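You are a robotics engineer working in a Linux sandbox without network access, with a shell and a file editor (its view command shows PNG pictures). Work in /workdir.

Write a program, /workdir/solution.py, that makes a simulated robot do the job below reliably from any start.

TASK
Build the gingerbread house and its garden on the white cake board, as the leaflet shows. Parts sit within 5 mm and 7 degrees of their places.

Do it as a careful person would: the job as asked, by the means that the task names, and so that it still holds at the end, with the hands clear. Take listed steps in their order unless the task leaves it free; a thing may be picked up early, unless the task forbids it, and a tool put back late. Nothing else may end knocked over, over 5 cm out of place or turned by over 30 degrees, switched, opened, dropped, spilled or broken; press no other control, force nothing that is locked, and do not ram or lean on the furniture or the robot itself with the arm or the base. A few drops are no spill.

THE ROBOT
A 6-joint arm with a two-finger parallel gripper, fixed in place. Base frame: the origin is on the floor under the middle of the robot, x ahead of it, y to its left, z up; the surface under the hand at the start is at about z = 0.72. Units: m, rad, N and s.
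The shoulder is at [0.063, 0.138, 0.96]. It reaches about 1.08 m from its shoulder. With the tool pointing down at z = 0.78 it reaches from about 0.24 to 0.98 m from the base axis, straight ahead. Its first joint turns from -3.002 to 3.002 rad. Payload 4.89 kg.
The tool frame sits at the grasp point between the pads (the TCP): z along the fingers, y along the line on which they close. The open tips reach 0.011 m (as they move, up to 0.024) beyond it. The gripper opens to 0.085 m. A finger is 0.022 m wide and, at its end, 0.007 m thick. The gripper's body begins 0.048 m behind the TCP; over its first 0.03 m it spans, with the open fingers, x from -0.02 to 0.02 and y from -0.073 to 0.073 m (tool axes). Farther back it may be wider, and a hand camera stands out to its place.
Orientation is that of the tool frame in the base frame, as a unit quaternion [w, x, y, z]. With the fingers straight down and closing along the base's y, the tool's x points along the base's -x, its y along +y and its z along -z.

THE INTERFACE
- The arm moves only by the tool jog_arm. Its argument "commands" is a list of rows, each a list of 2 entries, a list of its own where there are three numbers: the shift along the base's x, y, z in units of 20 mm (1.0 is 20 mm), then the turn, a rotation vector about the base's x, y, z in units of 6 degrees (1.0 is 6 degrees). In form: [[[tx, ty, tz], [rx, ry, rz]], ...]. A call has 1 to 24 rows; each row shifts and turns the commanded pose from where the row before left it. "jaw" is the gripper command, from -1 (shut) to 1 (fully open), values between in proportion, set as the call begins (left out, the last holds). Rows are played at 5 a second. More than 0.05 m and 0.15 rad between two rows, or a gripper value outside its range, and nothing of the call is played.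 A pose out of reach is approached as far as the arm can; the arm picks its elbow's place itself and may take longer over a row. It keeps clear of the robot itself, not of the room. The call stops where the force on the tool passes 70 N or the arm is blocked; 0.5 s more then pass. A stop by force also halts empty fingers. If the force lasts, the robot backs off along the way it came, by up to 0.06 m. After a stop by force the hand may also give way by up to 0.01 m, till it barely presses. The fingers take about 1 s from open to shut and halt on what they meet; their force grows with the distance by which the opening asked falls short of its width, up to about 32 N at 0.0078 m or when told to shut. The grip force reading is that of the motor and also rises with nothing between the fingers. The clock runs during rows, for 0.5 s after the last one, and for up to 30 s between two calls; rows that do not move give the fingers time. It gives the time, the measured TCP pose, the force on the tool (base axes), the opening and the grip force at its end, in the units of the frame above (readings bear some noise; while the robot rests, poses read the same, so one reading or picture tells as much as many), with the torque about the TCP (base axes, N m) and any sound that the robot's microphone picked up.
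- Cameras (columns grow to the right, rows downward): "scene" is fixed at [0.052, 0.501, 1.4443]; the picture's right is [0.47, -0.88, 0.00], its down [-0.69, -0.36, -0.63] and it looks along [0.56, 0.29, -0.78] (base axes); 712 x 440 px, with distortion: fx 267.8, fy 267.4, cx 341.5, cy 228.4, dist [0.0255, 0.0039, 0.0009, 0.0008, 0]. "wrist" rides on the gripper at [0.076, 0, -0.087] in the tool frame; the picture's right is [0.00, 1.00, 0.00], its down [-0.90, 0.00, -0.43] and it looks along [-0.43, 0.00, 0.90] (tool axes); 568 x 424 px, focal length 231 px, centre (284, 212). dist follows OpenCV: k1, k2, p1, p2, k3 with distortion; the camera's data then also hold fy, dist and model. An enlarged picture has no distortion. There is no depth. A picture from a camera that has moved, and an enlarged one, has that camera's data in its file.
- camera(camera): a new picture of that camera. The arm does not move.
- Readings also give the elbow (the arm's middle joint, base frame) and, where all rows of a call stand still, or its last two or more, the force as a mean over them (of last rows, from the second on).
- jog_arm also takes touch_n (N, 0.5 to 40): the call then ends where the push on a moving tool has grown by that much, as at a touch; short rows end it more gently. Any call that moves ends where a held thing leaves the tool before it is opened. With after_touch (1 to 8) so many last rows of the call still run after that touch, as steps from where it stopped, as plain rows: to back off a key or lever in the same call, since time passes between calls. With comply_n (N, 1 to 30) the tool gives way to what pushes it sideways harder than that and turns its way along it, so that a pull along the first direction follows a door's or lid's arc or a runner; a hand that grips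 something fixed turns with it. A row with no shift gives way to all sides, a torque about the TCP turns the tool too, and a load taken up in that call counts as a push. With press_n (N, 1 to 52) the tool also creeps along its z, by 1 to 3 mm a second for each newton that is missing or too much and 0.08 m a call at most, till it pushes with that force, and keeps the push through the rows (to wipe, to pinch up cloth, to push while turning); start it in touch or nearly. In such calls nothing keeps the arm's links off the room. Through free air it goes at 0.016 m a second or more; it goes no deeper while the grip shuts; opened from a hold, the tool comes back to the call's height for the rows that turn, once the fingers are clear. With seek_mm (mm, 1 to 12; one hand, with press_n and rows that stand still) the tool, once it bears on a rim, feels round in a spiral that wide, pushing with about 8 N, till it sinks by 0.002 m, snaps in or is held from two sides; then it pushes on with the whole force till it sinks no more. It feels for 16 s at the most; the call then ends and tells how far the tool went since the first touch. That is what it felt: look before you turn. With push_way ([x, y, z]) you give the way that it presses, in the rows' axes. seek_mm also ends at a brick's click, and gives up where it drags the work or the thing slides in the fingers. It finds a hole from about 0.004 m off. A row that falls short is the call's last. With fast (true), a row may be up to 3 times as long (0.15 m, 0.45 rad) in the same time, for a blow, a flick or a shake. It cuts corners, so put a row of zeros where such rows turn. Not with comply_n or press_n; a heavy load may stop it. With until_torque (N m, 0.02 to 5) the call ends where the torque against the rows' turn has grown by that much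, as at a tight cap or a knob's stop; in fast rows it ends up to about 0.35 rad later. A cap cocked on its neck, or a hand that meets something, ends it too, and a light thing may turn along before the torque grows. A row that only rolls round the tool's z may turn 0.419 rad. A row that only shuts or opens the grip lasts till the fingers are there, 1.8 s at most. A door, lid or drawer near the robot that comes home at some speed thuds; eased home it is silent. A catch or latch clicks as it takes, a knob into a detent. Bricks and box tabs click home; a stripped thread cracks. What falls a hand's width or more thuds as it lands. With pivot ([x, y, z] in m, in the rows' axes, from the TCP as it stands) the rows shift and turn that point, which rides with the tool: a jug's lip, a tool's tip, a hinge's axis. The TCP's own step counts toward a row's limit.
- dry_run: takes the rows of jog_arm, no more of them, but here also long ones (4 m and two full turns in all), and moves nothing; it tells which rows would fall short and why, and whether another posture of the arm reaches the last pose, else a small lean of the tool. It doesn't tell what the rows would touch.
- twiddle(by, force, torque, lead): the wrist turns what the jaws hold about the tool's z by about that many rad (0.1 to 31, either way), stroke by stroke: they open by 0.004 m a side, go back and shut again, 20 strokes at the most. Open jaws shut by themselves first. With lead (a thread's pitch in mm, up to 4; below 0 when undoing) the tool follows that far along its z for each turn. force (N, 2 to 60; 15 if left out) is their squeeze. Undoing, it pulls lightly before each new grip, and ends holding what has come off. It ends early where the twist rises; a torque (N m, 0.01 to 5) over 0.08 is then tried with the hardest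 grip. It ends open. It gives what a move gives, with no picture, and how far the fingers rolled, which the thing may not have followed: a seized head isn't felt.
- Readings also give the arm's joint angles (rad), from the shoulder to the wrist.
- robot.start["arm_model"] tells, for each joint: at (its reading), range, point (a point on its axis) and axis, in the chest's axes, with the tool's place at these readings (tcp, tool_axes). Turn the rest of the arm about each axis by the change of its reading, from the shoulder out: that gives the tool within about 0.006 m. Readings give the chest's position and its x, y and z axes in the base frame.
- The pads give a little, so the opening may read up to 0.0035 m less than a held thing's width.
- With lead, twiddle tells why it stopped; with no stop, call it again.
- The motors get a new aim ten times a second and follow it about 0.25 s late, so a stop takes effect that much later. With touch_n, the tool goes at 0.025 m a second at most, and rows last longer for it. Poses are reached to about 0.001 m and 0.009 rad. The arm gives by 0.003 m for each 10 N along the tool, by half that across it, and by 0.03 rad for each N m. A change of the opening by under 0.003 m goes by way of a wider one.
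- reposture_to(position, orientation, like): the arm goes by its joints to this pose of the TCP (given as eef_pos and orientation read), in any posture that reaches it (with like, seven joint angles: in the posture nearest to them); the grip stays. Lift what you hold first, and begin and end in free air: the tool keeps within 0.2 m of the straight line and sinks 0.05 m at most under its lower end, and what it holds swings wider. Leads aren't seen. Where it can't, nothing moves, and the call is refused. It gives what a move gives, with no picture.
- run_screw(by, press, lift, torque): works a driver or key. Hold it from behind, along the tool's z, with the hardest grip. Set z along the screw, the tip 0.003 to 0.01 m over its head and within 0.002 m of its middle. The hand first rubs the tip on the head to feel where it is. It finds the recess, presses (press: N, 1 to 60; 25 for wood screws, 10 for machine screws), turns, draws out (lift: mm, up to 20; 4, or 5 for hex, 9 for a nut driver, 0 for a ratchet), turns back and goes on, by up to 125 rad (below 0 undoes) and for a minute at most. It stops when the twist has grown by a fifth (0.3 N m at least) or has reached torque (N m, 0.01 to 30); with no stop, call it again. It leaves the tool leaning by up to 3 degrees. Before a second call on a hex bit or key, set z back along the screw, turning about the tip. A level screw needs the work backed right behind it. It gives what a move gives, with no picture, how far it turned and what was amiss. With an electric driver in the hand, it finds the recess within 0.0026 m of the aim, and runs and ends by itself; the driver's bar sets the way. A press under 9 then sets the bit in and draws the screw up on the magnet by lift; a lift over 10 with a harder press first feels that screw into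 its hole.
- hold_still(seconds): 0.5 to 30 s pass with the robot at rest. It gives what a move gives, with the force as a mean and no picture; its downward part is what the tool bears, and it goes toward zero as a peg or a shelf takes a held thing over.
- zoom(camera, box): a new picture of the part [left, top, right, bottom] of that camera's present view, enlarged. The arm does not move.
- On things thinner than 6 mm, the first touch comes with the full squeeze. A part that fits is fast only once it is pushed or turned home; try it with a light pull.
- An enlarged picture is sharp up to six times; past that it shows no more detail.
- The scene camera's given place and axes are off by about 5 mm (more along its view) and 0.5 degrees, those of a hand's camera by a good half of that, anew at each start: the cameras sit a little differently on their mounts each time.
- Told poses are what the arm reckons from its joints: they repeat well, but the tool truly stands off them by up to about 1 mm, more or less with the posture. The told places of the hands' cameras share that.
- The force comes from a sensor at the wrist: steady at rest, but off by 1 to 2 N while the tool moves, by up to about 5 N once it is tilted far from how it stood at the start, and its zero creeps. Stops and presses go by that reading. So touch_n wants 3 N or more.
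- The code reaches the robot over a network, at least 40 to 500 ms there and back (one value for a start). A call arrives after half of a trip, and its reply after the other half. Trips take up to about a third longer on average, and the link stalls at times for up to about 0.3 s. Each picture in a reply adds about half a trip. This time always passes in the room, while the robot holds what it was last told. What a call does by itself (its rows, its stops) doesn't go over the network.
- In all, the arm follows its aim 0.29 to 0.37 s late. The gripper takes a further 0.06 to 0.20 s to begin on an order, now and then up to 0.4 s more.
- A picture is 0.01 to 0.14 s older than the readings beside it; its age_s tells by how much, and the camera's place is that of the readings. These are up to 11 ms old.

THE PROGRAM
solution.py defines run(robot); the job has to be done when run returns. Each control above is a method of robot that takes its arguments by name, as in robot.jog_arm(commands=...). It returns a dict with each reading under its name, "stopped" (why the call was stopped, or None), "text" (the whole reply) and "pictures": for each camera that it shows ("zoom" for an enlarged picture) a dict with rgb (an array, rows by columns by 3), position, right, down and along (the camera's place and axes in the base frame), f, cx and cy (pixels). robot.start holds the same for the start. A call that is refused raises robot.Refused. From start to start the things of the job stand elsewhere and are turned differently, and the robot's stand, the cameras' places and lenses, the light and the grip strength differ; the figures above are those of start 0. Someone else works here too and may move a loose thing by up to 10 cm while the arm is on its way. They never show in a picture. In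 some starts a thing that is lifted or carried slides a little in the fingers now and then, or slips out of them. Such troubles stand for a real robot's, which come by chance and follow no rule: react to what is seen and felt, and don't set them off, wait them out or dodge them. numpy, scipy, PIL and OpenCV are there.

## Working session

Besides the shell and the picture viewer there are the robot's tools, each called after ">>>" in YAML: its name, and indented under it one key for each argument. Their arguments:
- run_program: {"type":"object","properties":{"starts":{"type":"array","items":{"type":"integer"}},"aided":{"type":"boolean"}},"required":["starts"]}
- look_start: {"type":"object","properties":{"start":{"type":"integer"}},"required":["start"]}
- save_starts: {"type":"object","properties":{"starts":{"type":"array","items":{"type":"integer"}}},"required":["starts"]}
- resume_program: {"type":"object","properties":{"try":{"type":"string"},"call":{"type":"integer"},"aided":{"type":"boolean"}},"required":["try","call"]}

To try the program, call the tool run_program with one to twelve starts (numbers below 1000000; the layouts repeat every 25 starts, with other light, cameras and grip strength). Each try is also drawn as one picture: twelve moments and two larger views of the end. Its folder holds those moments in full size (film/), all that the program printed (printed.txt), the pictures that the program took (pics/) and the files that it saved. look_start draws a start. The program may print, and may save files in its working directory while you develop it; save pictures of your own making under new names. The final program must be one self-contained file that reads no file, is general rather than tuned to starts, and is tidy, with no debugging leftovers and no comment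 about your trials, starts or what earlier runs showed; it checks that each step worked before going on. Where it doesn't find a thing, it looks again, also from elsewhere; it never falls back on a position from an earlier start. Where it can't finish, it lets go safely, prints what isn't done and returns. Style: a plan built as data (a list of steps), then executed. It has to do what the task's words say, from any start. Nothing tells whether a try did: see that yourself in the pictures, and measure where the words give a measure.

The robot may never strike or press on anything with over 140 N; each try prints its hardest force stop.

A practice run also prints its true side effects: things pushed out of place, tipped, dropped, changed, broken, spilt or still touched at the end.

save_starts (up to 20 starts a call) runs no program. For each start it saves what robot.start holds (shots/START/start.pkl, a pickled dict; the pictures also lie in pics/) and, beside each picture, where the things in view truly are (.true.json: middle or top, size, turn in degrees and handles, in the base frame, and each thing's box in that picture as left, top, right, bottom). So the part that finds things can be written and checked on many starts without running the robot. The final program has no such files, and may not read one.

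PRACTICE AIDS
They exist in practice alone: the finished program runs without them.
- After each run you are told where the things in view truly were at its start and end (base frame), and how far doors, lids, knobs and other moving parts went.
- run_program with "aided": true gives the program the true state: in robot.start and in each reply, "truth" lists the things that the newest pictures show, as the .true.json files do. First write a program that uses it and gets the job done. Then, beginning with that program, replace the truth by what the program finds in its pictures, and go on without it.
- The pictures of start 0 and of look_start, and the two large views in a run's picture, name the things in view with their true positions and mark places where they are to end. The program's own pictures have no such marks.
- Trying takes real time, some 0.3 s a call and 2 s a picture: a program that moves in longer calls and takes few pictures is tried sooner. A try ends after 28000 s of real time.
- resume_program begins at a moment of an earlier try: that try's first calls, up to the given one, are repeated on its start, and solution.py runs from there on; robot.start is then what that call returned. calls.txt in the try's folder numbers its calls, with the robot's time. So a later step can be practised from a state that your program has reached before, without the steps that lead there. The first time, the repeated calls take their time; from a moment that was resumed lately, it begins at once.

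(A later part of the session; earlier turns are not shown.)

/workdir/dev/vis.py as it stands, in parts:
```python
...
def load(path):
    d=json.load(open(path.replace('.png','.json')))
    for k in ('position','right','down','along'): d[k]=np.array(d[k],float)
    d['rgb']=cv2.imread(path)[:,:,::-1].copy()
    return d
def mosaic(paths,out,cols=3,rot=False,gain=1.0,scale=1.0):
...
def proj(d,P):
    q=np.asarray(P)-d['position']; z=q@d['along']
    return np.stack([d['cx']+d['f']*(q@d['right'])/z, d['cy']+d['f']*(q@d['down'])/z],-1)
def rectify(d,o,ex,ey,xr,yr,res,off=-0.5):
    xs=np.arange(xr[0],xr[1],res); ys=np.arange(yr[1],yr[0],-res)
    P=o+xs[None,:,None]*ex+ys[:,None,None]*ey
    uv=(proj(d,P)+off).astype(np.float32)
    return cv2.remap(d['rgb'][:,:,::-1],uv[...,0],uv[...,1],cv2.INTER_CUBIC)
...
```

View /workdir/pics/m.png

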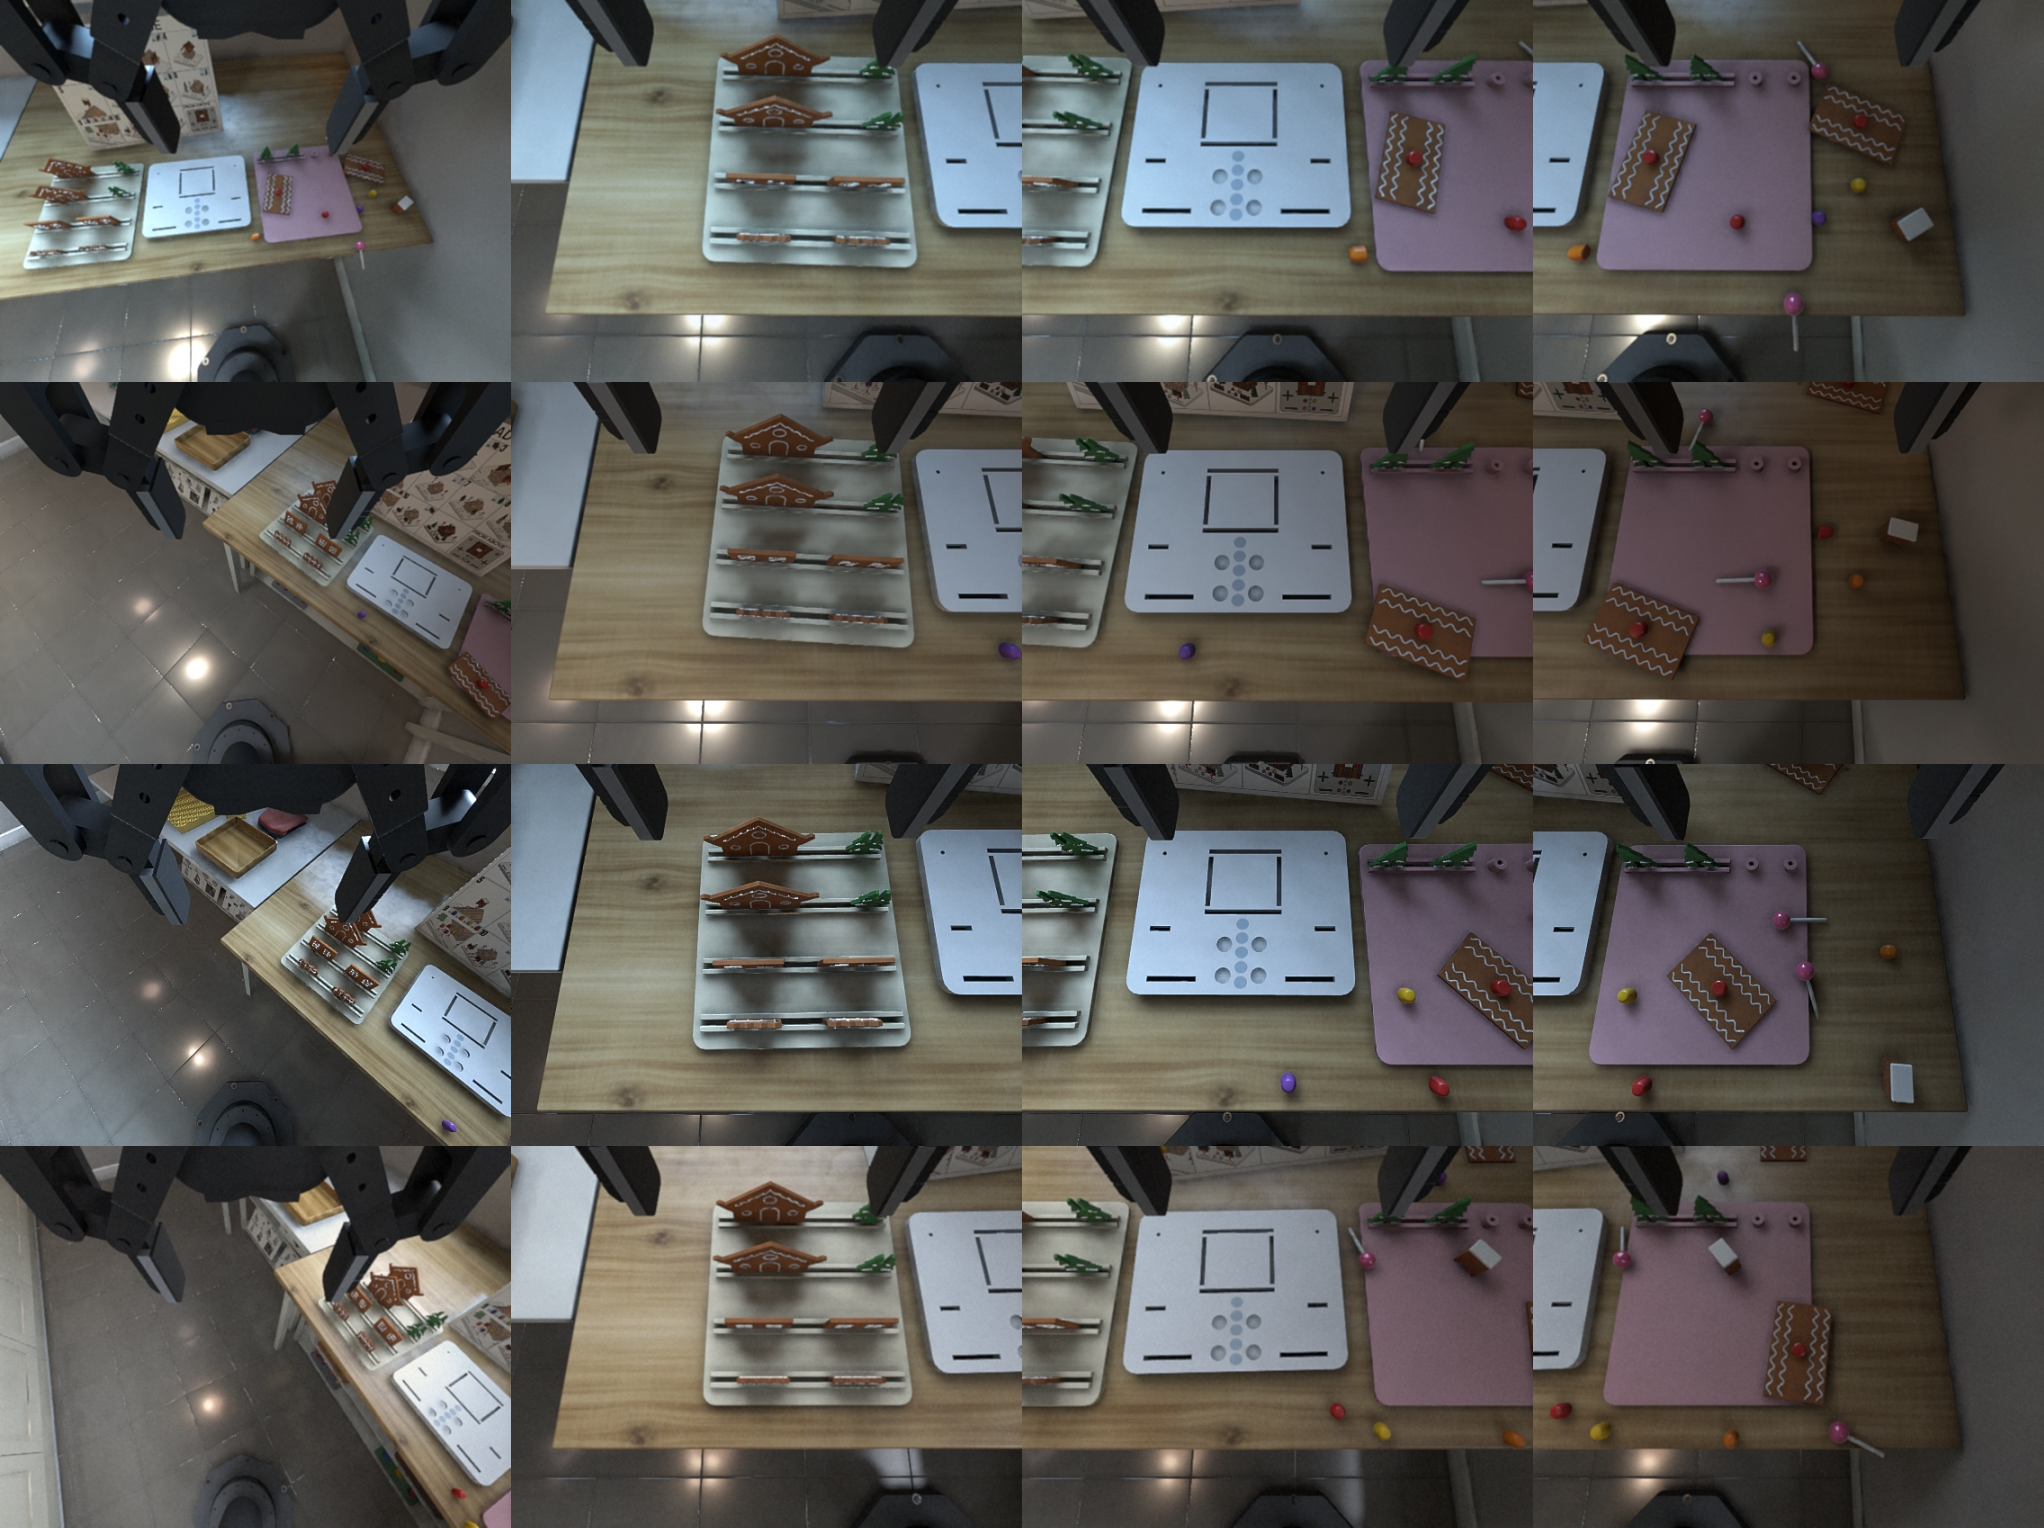

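View /workdir/pics/m2.png

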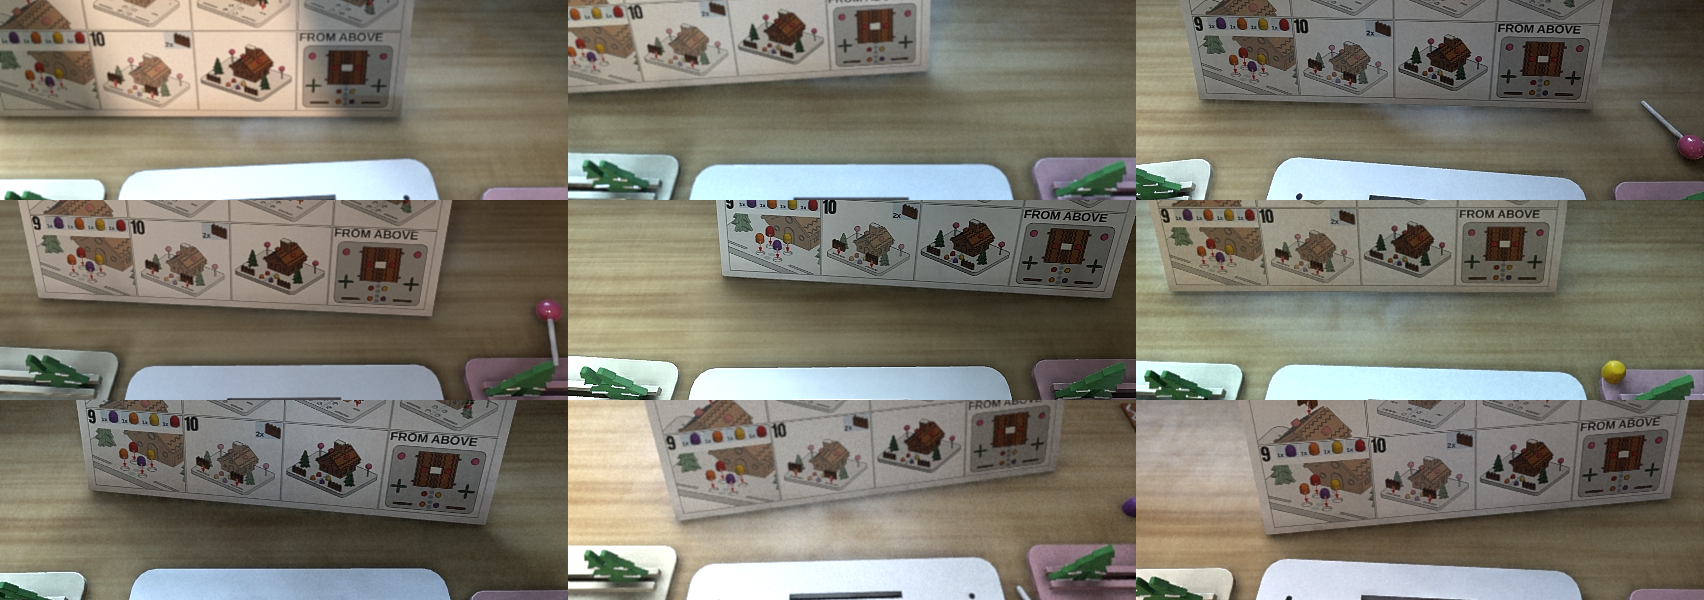

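```bash
mkdir -p /workdir/src; cd /workdir; cat > src/a_geometry.py <<'E'
"""Builds the gingerbread house and its garden on the slotted cake board.

The hand camera finds the board and every part by fitting their known shapes to its pictures.
PLAN lists the leaflet's steps; each is planned against a model of the table, carried out and checked.
"""
from dataclasses import dataclass, field

import cv2
import numpy as np
from scipy.ndimage import gaussian_filter1d
from scipy.optimize import least_squares
from scipy.spatial import cKDTree
from scipy.spatial.transform import Rotation

MM = 0.001
DEG = np.pi / 180
UP = np.array([0.0, 0.0, 1.0])


class Trouble(Exception):
    """A move or a look did not go as it should."""


# ---------------------------------------------------------------- poses (4 x 4 matrices)

def frame(axes=None, origin=(0, 0, 0)):
    pose = np.eye(4)
    if axes is not None:
        pose[:3, :3] = axes
    pose[:3, 3] = origin
    return pose


def shift(x, y, z):
    return frame(origin=(x, y, z))


def turn(x, y, z):
    return frame(Rotation.from_rotvec([x, y, z]).as_matrix())


def inverse(pose):
    return frame(pose[:3, :3].T, -pose[:3, :3].T @ pose[:3, 3])


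def carry(pose, points):
    return np.asarray(points) @ pose[:3, :3].T + pose[:3, 3]


def moved(pose, by):
    return shift(*by) @ pose


def nudged(pose, step):
    """The pose after a shift and a turn (six numbers) in its own axes."""
    return pose @ shift(*step[:3]) @ turn(*step[3:])


def offset(start, end):
    """The step that nudges start to end."""
    between = inverse(start) @ end
    return np.r_[between[:3, 3], Rotation.from_matrix(between[:3, :3]).as_rotvec()]


def unit(vectors):
    return vectors / np.maximum(np.linalg.norm(vectors, axis=-1, keepdims=True), 1e-12)


def angle_between(a, b):
    return float(np.arccos(np.clip(unit(a) @ unit(b), -1, 1)))


def heading(vector):
    return float(np.arctan2(vector[1], vector[0]))


def level(angle):
    return np.array([np.cos(angle), np.sin(angle), 0.0])


def wrapped(angle):
    return (angle + np.pi) % (2 * np.pi) - np.pi


def swing(a, b):
    """The smallest turn that takes direction a to direction b."""
    return turn(*(unit(np.cross(a, b)) * angle_between(a, b)))


# ---------------------------------------------------------------- solids

class Solid:
    """A closed surface through a stack of rings, all of one colour."""

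    def __init__(self, rings, colour):
        rings = np.asarray(rings, float) * MM
        axis = unit(rings[-1].mean(0) - rings[0].mean(0))
        if np.cross(rings[0], np.roll(rings[0], -1, 0)).sum(0) @ axis < 0:
            rings = rings[:, ::-1]
        count, around = rings.shape[:2]
        index = np.arange(count * around).reshape(count, around)
        after = np.roll(index, -1, 1)
        self.colour, self.points, self.caps = colour, rings.reshape(-1, 3), (index[0], index[-1])
        self.quads = np.stack([index[:-1], after[:-1], after[1:], index[1:]], -1).reshape(-1, 4)
        corners = self.points[self.quads]
        sides = unit(np.cross(corners[:, 2] - corners[:, 0], corners[:, 3] - corners[:, 1]))
        self.normals = np.vstack([sides, -axis, axis])
        self.middles = np.vstack([corners.mean(1), rings[0].mean(0), rings[-1].mean(0)])
        faces = np.vstack([np.full(around, len(sides)), index[:-1], np.full(around, len(sides) + 1)])
        along_rings = np.stack([index, after, faces[1:], faces[:-1]], -1)
        across_rings = np.stack([index[1:], index[:-1], index[:-1], np.roll(index[:-1], 1, 1)], -1)
        self.edges = np.vstack([along_rings.reshape(-1, 4), across_rings.reshape(-1, 4)])

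    def facing(self, eye):
        return np.einsum("ij,ij->i", self.normals, eye - self.middles) > 0

    def rim(self, eye):
        """The ends of the edges that part the seen side from the hidden one, all in one sense."""
        seen = self.facing(eye)
        left, right = seen[self.edges[:, 2]], seen[self.edges[:, 3]]
        ends = np.where(left[:, None], self.edges[:, :2], self.edges[:, 1::-1])[left != right]
        return self.points[ends[:, 0]], self.points[ends[:, 1]]

    def paint(self, mask, pixels, eye):
        seen = self.facing(eye)
        fixed = np.round(np.clip(pixels - 0.5, -4000, 4000) * 16).astype(np.int32)
        for quad in self.quads[seen[:-2]]:
            cv2.fillConvexPoly(mask, fixed[quad], 1, shift=4)
        for cap, shown in zip(self.caps, seen[-2:]):
            if shown:
                cv2.fillPoly(mask, [fixed[cap]], 1, shift=4)

    def cloud(self, gap):
        """Points all over the surface, about gap apart."""
        def ticks(length):
            return np.linspace(0, 1, int(length / gap) + 2)

        points = []
        for a, b, c, d in self.points[self.quads]:
            s, t = ticks(np.linalg.norm(b - a))[:, None, None], ticks(np.linalg.norm(d - a))[None, :, None]
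            points.append(((a + s * (b - a)) * (1 - t) + (d + s * (c - d)) * t).reshape(-1, 3))
        flat = np.argsort(abs(self.normals[-1]))[:2]
        for cap in self.caps:
            ring = self.points[cap]
            low, high = ring.min(0), ring.max(0)
            grid = np.stack(np.meshgrid(*[np.arange(a, b + 1e-9, gap) for a, b in zip(low, high)]), -1).reshape(-1, 3)
            contour = (ring[:, flat] / MM).astype(np.float32)
            points.append(grid[[cv2.pointPolygonTest(contour, tuple(p[flat] / MM), False) >= 0 for p in grid]])
        points = np.vstack(points)
        return points[np.unique(np.round(points / (0.6 * gap)), axis=0, return_index=True)[1]]


def inset(outline, by):
    """A polygon drawn in by so much on every side."""
    along = unit(np.roll(outline, -1, 0) - outline)
    inward = along[:, ::-1] * [-1, 1] * np.sign(cv2.contourArea(outline.astype(np.float32), True))
    before = np.roll(inward, 1, 0)
    return outline + by * (inward + before) / np.maximum(1 + (inward * before).sum(1), 0.6)[:, None]


def slab(outline, low, high, colour, bevel=0.0):
    """An outline in x and y, from z = low to high (mm)."""
    outline = np.asarray(outline, float)
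    layers = [(bevel, low), (0, low + bevel), (0, high - bevel), (bevel, high)] if bevel else [(0, low), (0, high)]
    return Solid([np.c_[inset(outline, by), np.full(len(outline), z)] for by, z in layers], colour)


def upright(half_outline, thickness, colour, bevel=0.5):
    """A symmetric outline in x and z, given by its right half from the bottom up, so thick in y (mm)."""
    outline = list(half_outline) + [(-x, z) for x, z in reversed(half_outline) if x]
    flat = slab(outline, -thickness / 2, thickness / 2, colour, bevel)
    return Solid(flat.points.reshape(-1, len(outline), 3)[..., [0, 2, 1]] / MM, colour)


def circle(radius, at=(0, 0), corners=24):
    angles = np.arange(corners) * 2 * np.pi / corners
    return np.c_[np.cos(angles), np.sin(angles)] * radius + at


def rectangle(length, width, at=(0, 0), corner=0.0):
    signs = np.array([(1, 1), (-1, 1), (-1, -1), (1, -1)])
    middles = signs * (length / 2 - corner, width / 2 - corner) + at
    if not corner:
        return middles
    arcs = np.roll(np.tile(circle(corner, corners=16), (2, 1)), 0, 0)
    return np.vstack([middle + arcs[4 * k:4 * k + 5] for k, middle in enumerate(middles)])


def lathe(profile, colour, at=(0, 0)):
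    """A round solid from (radius, z) pairs (mm)."""
    return Solid([np.c_[circle(radius, at), np.full(24, z)] for radius, z in profile], colour)
E
python3 - <<'E'
import sys;sys.path.insert(0,'/workdir/dev')
from vis import *
# colour statistics and rectified trays
ims=[]
ex=np.array([1,-1,0])/2**.5;en=np.array([1,1,0])/2**.5
z=sorted(glob.glob('/workdir/runs/008_start25/pics/*zoom.png'))
res=0.0004
for p,o,zz in ((z[0],[0.247,0.654],0.738),(z[3],[0.66,0.24],0.729)):
    xr=(-0.15,0.15);yr=(-0.17,0.17)
    im=rectify(load(p),np.r_[o,zz],ex,en,xr,yr,res)
    ims.append(grid(np.clip(im*1.3,0,255).astype(np.uint8),xr,yr,res,0.02))
mosaic(ims,'/workdir/pics/m.png',2)
E
```

```text
(no output)
```

View /workdir/pics/m.png

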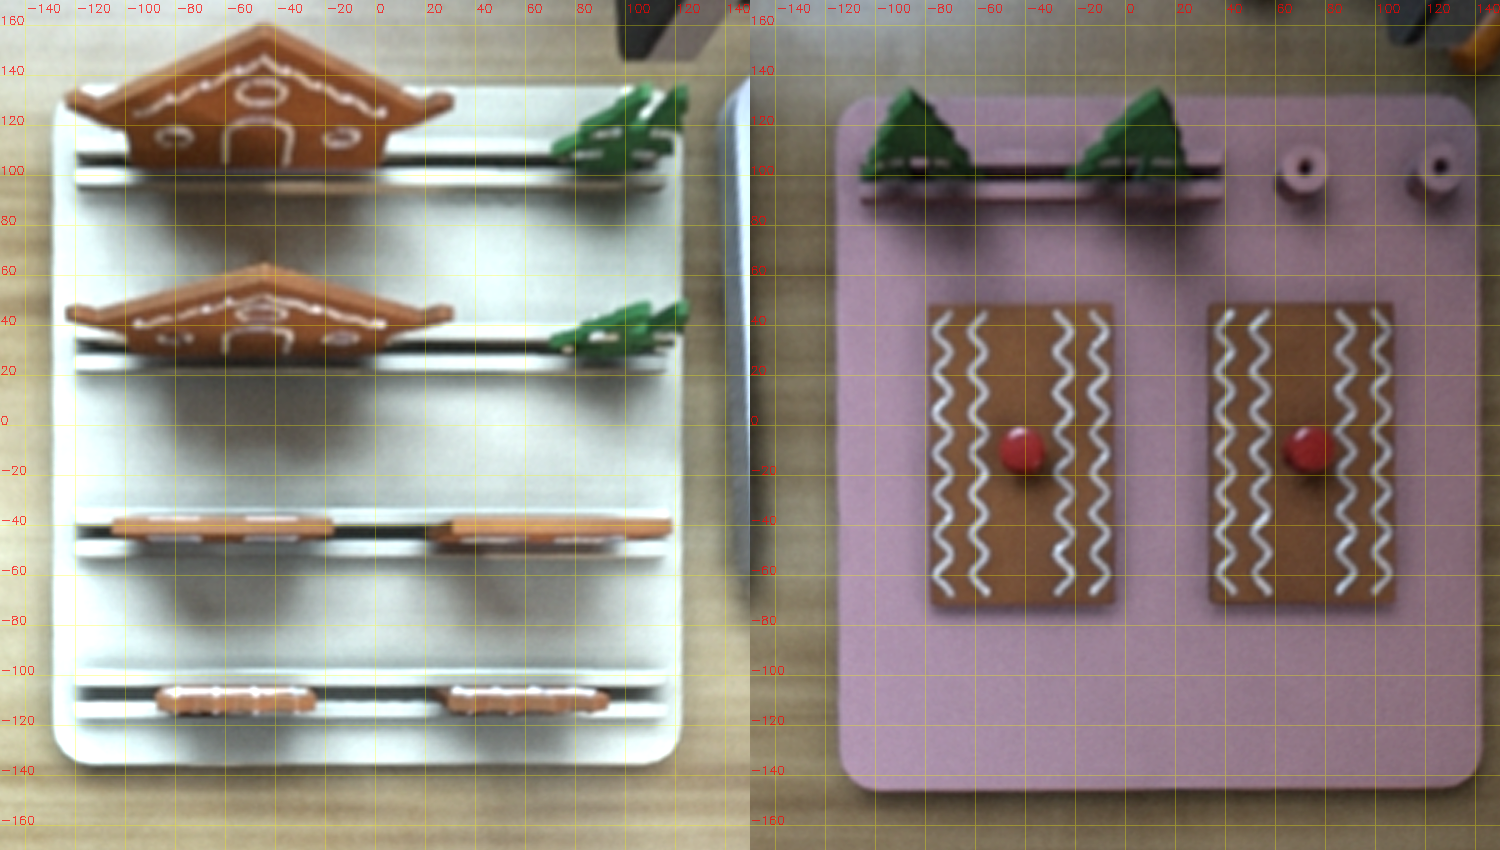

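```bash
cd /workdir; cat > dev/colours.py <<'E'
import sys;sys.path.insert(0,'/workdir/dev')
from vis import *
def tint(c): c=np.asarray(c,float)+3; return np.stack([np.log(c[...,0]/c[...,1]),np.log(c[...,2]/c[...,1])],-1)
W=np.full((900,1500,3),255,np.uint8)
tiles=[]
for s in range(25,34):
    T=json.load(open(f'runs/008_start{s}/truth.json'))
    V=[load(p) for p in sorted(glob.glob(f'runs/008_start{s}/pics/*zoom.png'))[:5]]
    B=np.array([t for t in T if 'cake' in t['name']][0]['centre'])+[0,0,0.009]
    wh=[]
    for v in V[1:4]:
        u=proj(v,B+[0.02,0.02,0]).astype(int); wh.append(v['rgb'][u[1]-8:u[1]+8,u[0]-8:u[0]+8].reshape(-1,3).mean(0))
    white=tint(wh[1]); print(s,[tint(w).round(2) for w in wh],wh[1].round())
    H=np.zeros((330,400,3)); N=np.zeros((330,400))
    for v in (V[0],V[3],V[4]):
        im=cv2.GaussianBlur(v['rgb'].astype(np.float32),(0,0),1.0)[60:340,(110 if v is V[0] else 0):]; t=tint(im)-white
        flat=np.linalg.norm(cv2.morphologyEx(t.astype(np.float32),cv2.MORPH_GRADIENT,np.ones((3,3))),axis=-1)<0.15
        x=np.clip((t[...,0]+1.2)*140,0,399).astype(int)[flat];y=np.clip((1.3-t[...,1])*100,0,329).astype(int)[flat]
        c=im[flat]/wh[1]; c=c/c.max(1,keepdims=True)*230
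        np.add.at(H,(y,x),c); np.add.at(N,(y,x),1)
    H=H/np.maximum(N,1)[...,None]*np.clip(np.log1p(N)/2.5,0,1)[...,None]
    H=H.astype(np.uint8)[:,:,::-1].copy()
    for a in np.arange(-1,1.6,0.5): cv2.line(H,(int((a+1.2)*140),0),(int((a+1.2)*140),330),(70,70,70)); cv2.putText(H,str(a),(int((a+1.2)*140),10),0,.35,(255,255,255))
    for a in np.arange(-1.5,1.3,0.5): cv2.line(H,(0,int((1.3-a)*100)),(400,int((1.3-a)*100)),(70,70,70)); cv2.putText(H,str(a),(0,int((1.3-a)*100)),0,.35,(255,255,255))
    tiles.append(H)
mosaic(tiles,'pics/m.png',3,scale=1.2)
E
python3 dev/colours.py
```

```text
25 [array([-0.12,  0.12]), array([-0.11,  0.12]), array([-0.11,  0.12])] [188. 211. 238.]
26 [array([-0.19,  0.15]), array([-0.19,  0.15]), array([-0.18,  0.15])] [139. 168. 196.]
27 [array([-0.13,  0.13]), array([-0.13,  0.12]), array([-0.13,  0.12])] [161. 183. 207.]
28 [array([-0.08,  0.1 ]), array([-0.08,  0.09]), array([-0.08,  0.09])] [117. 126. 139.]
29 [array([-0.13,  0.09]), array([-0.12,  0.08]), array([-0.12,  0.08])] [148. 168. 183.]
30 [array([-0.19,  0.11]), array([-0.19,  0.11]), array([-0.19,  0.1 ])] [141. 172. 192.]
31 [array([-0.15,  0.13]), array([-0.15,  0.13]), array([-0.14,  0.14])] [138. 160. 184.]
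32 [array([-0.05,  0.07]), array([-0.05,  0.07]), array([-0.05,  0.06])] [154. 163. 174.]
33 [array([-0.02,  0.07]), array([-0.02,  0.07]), array([-0.02,  0.06])] [141. 144. 154.]
```

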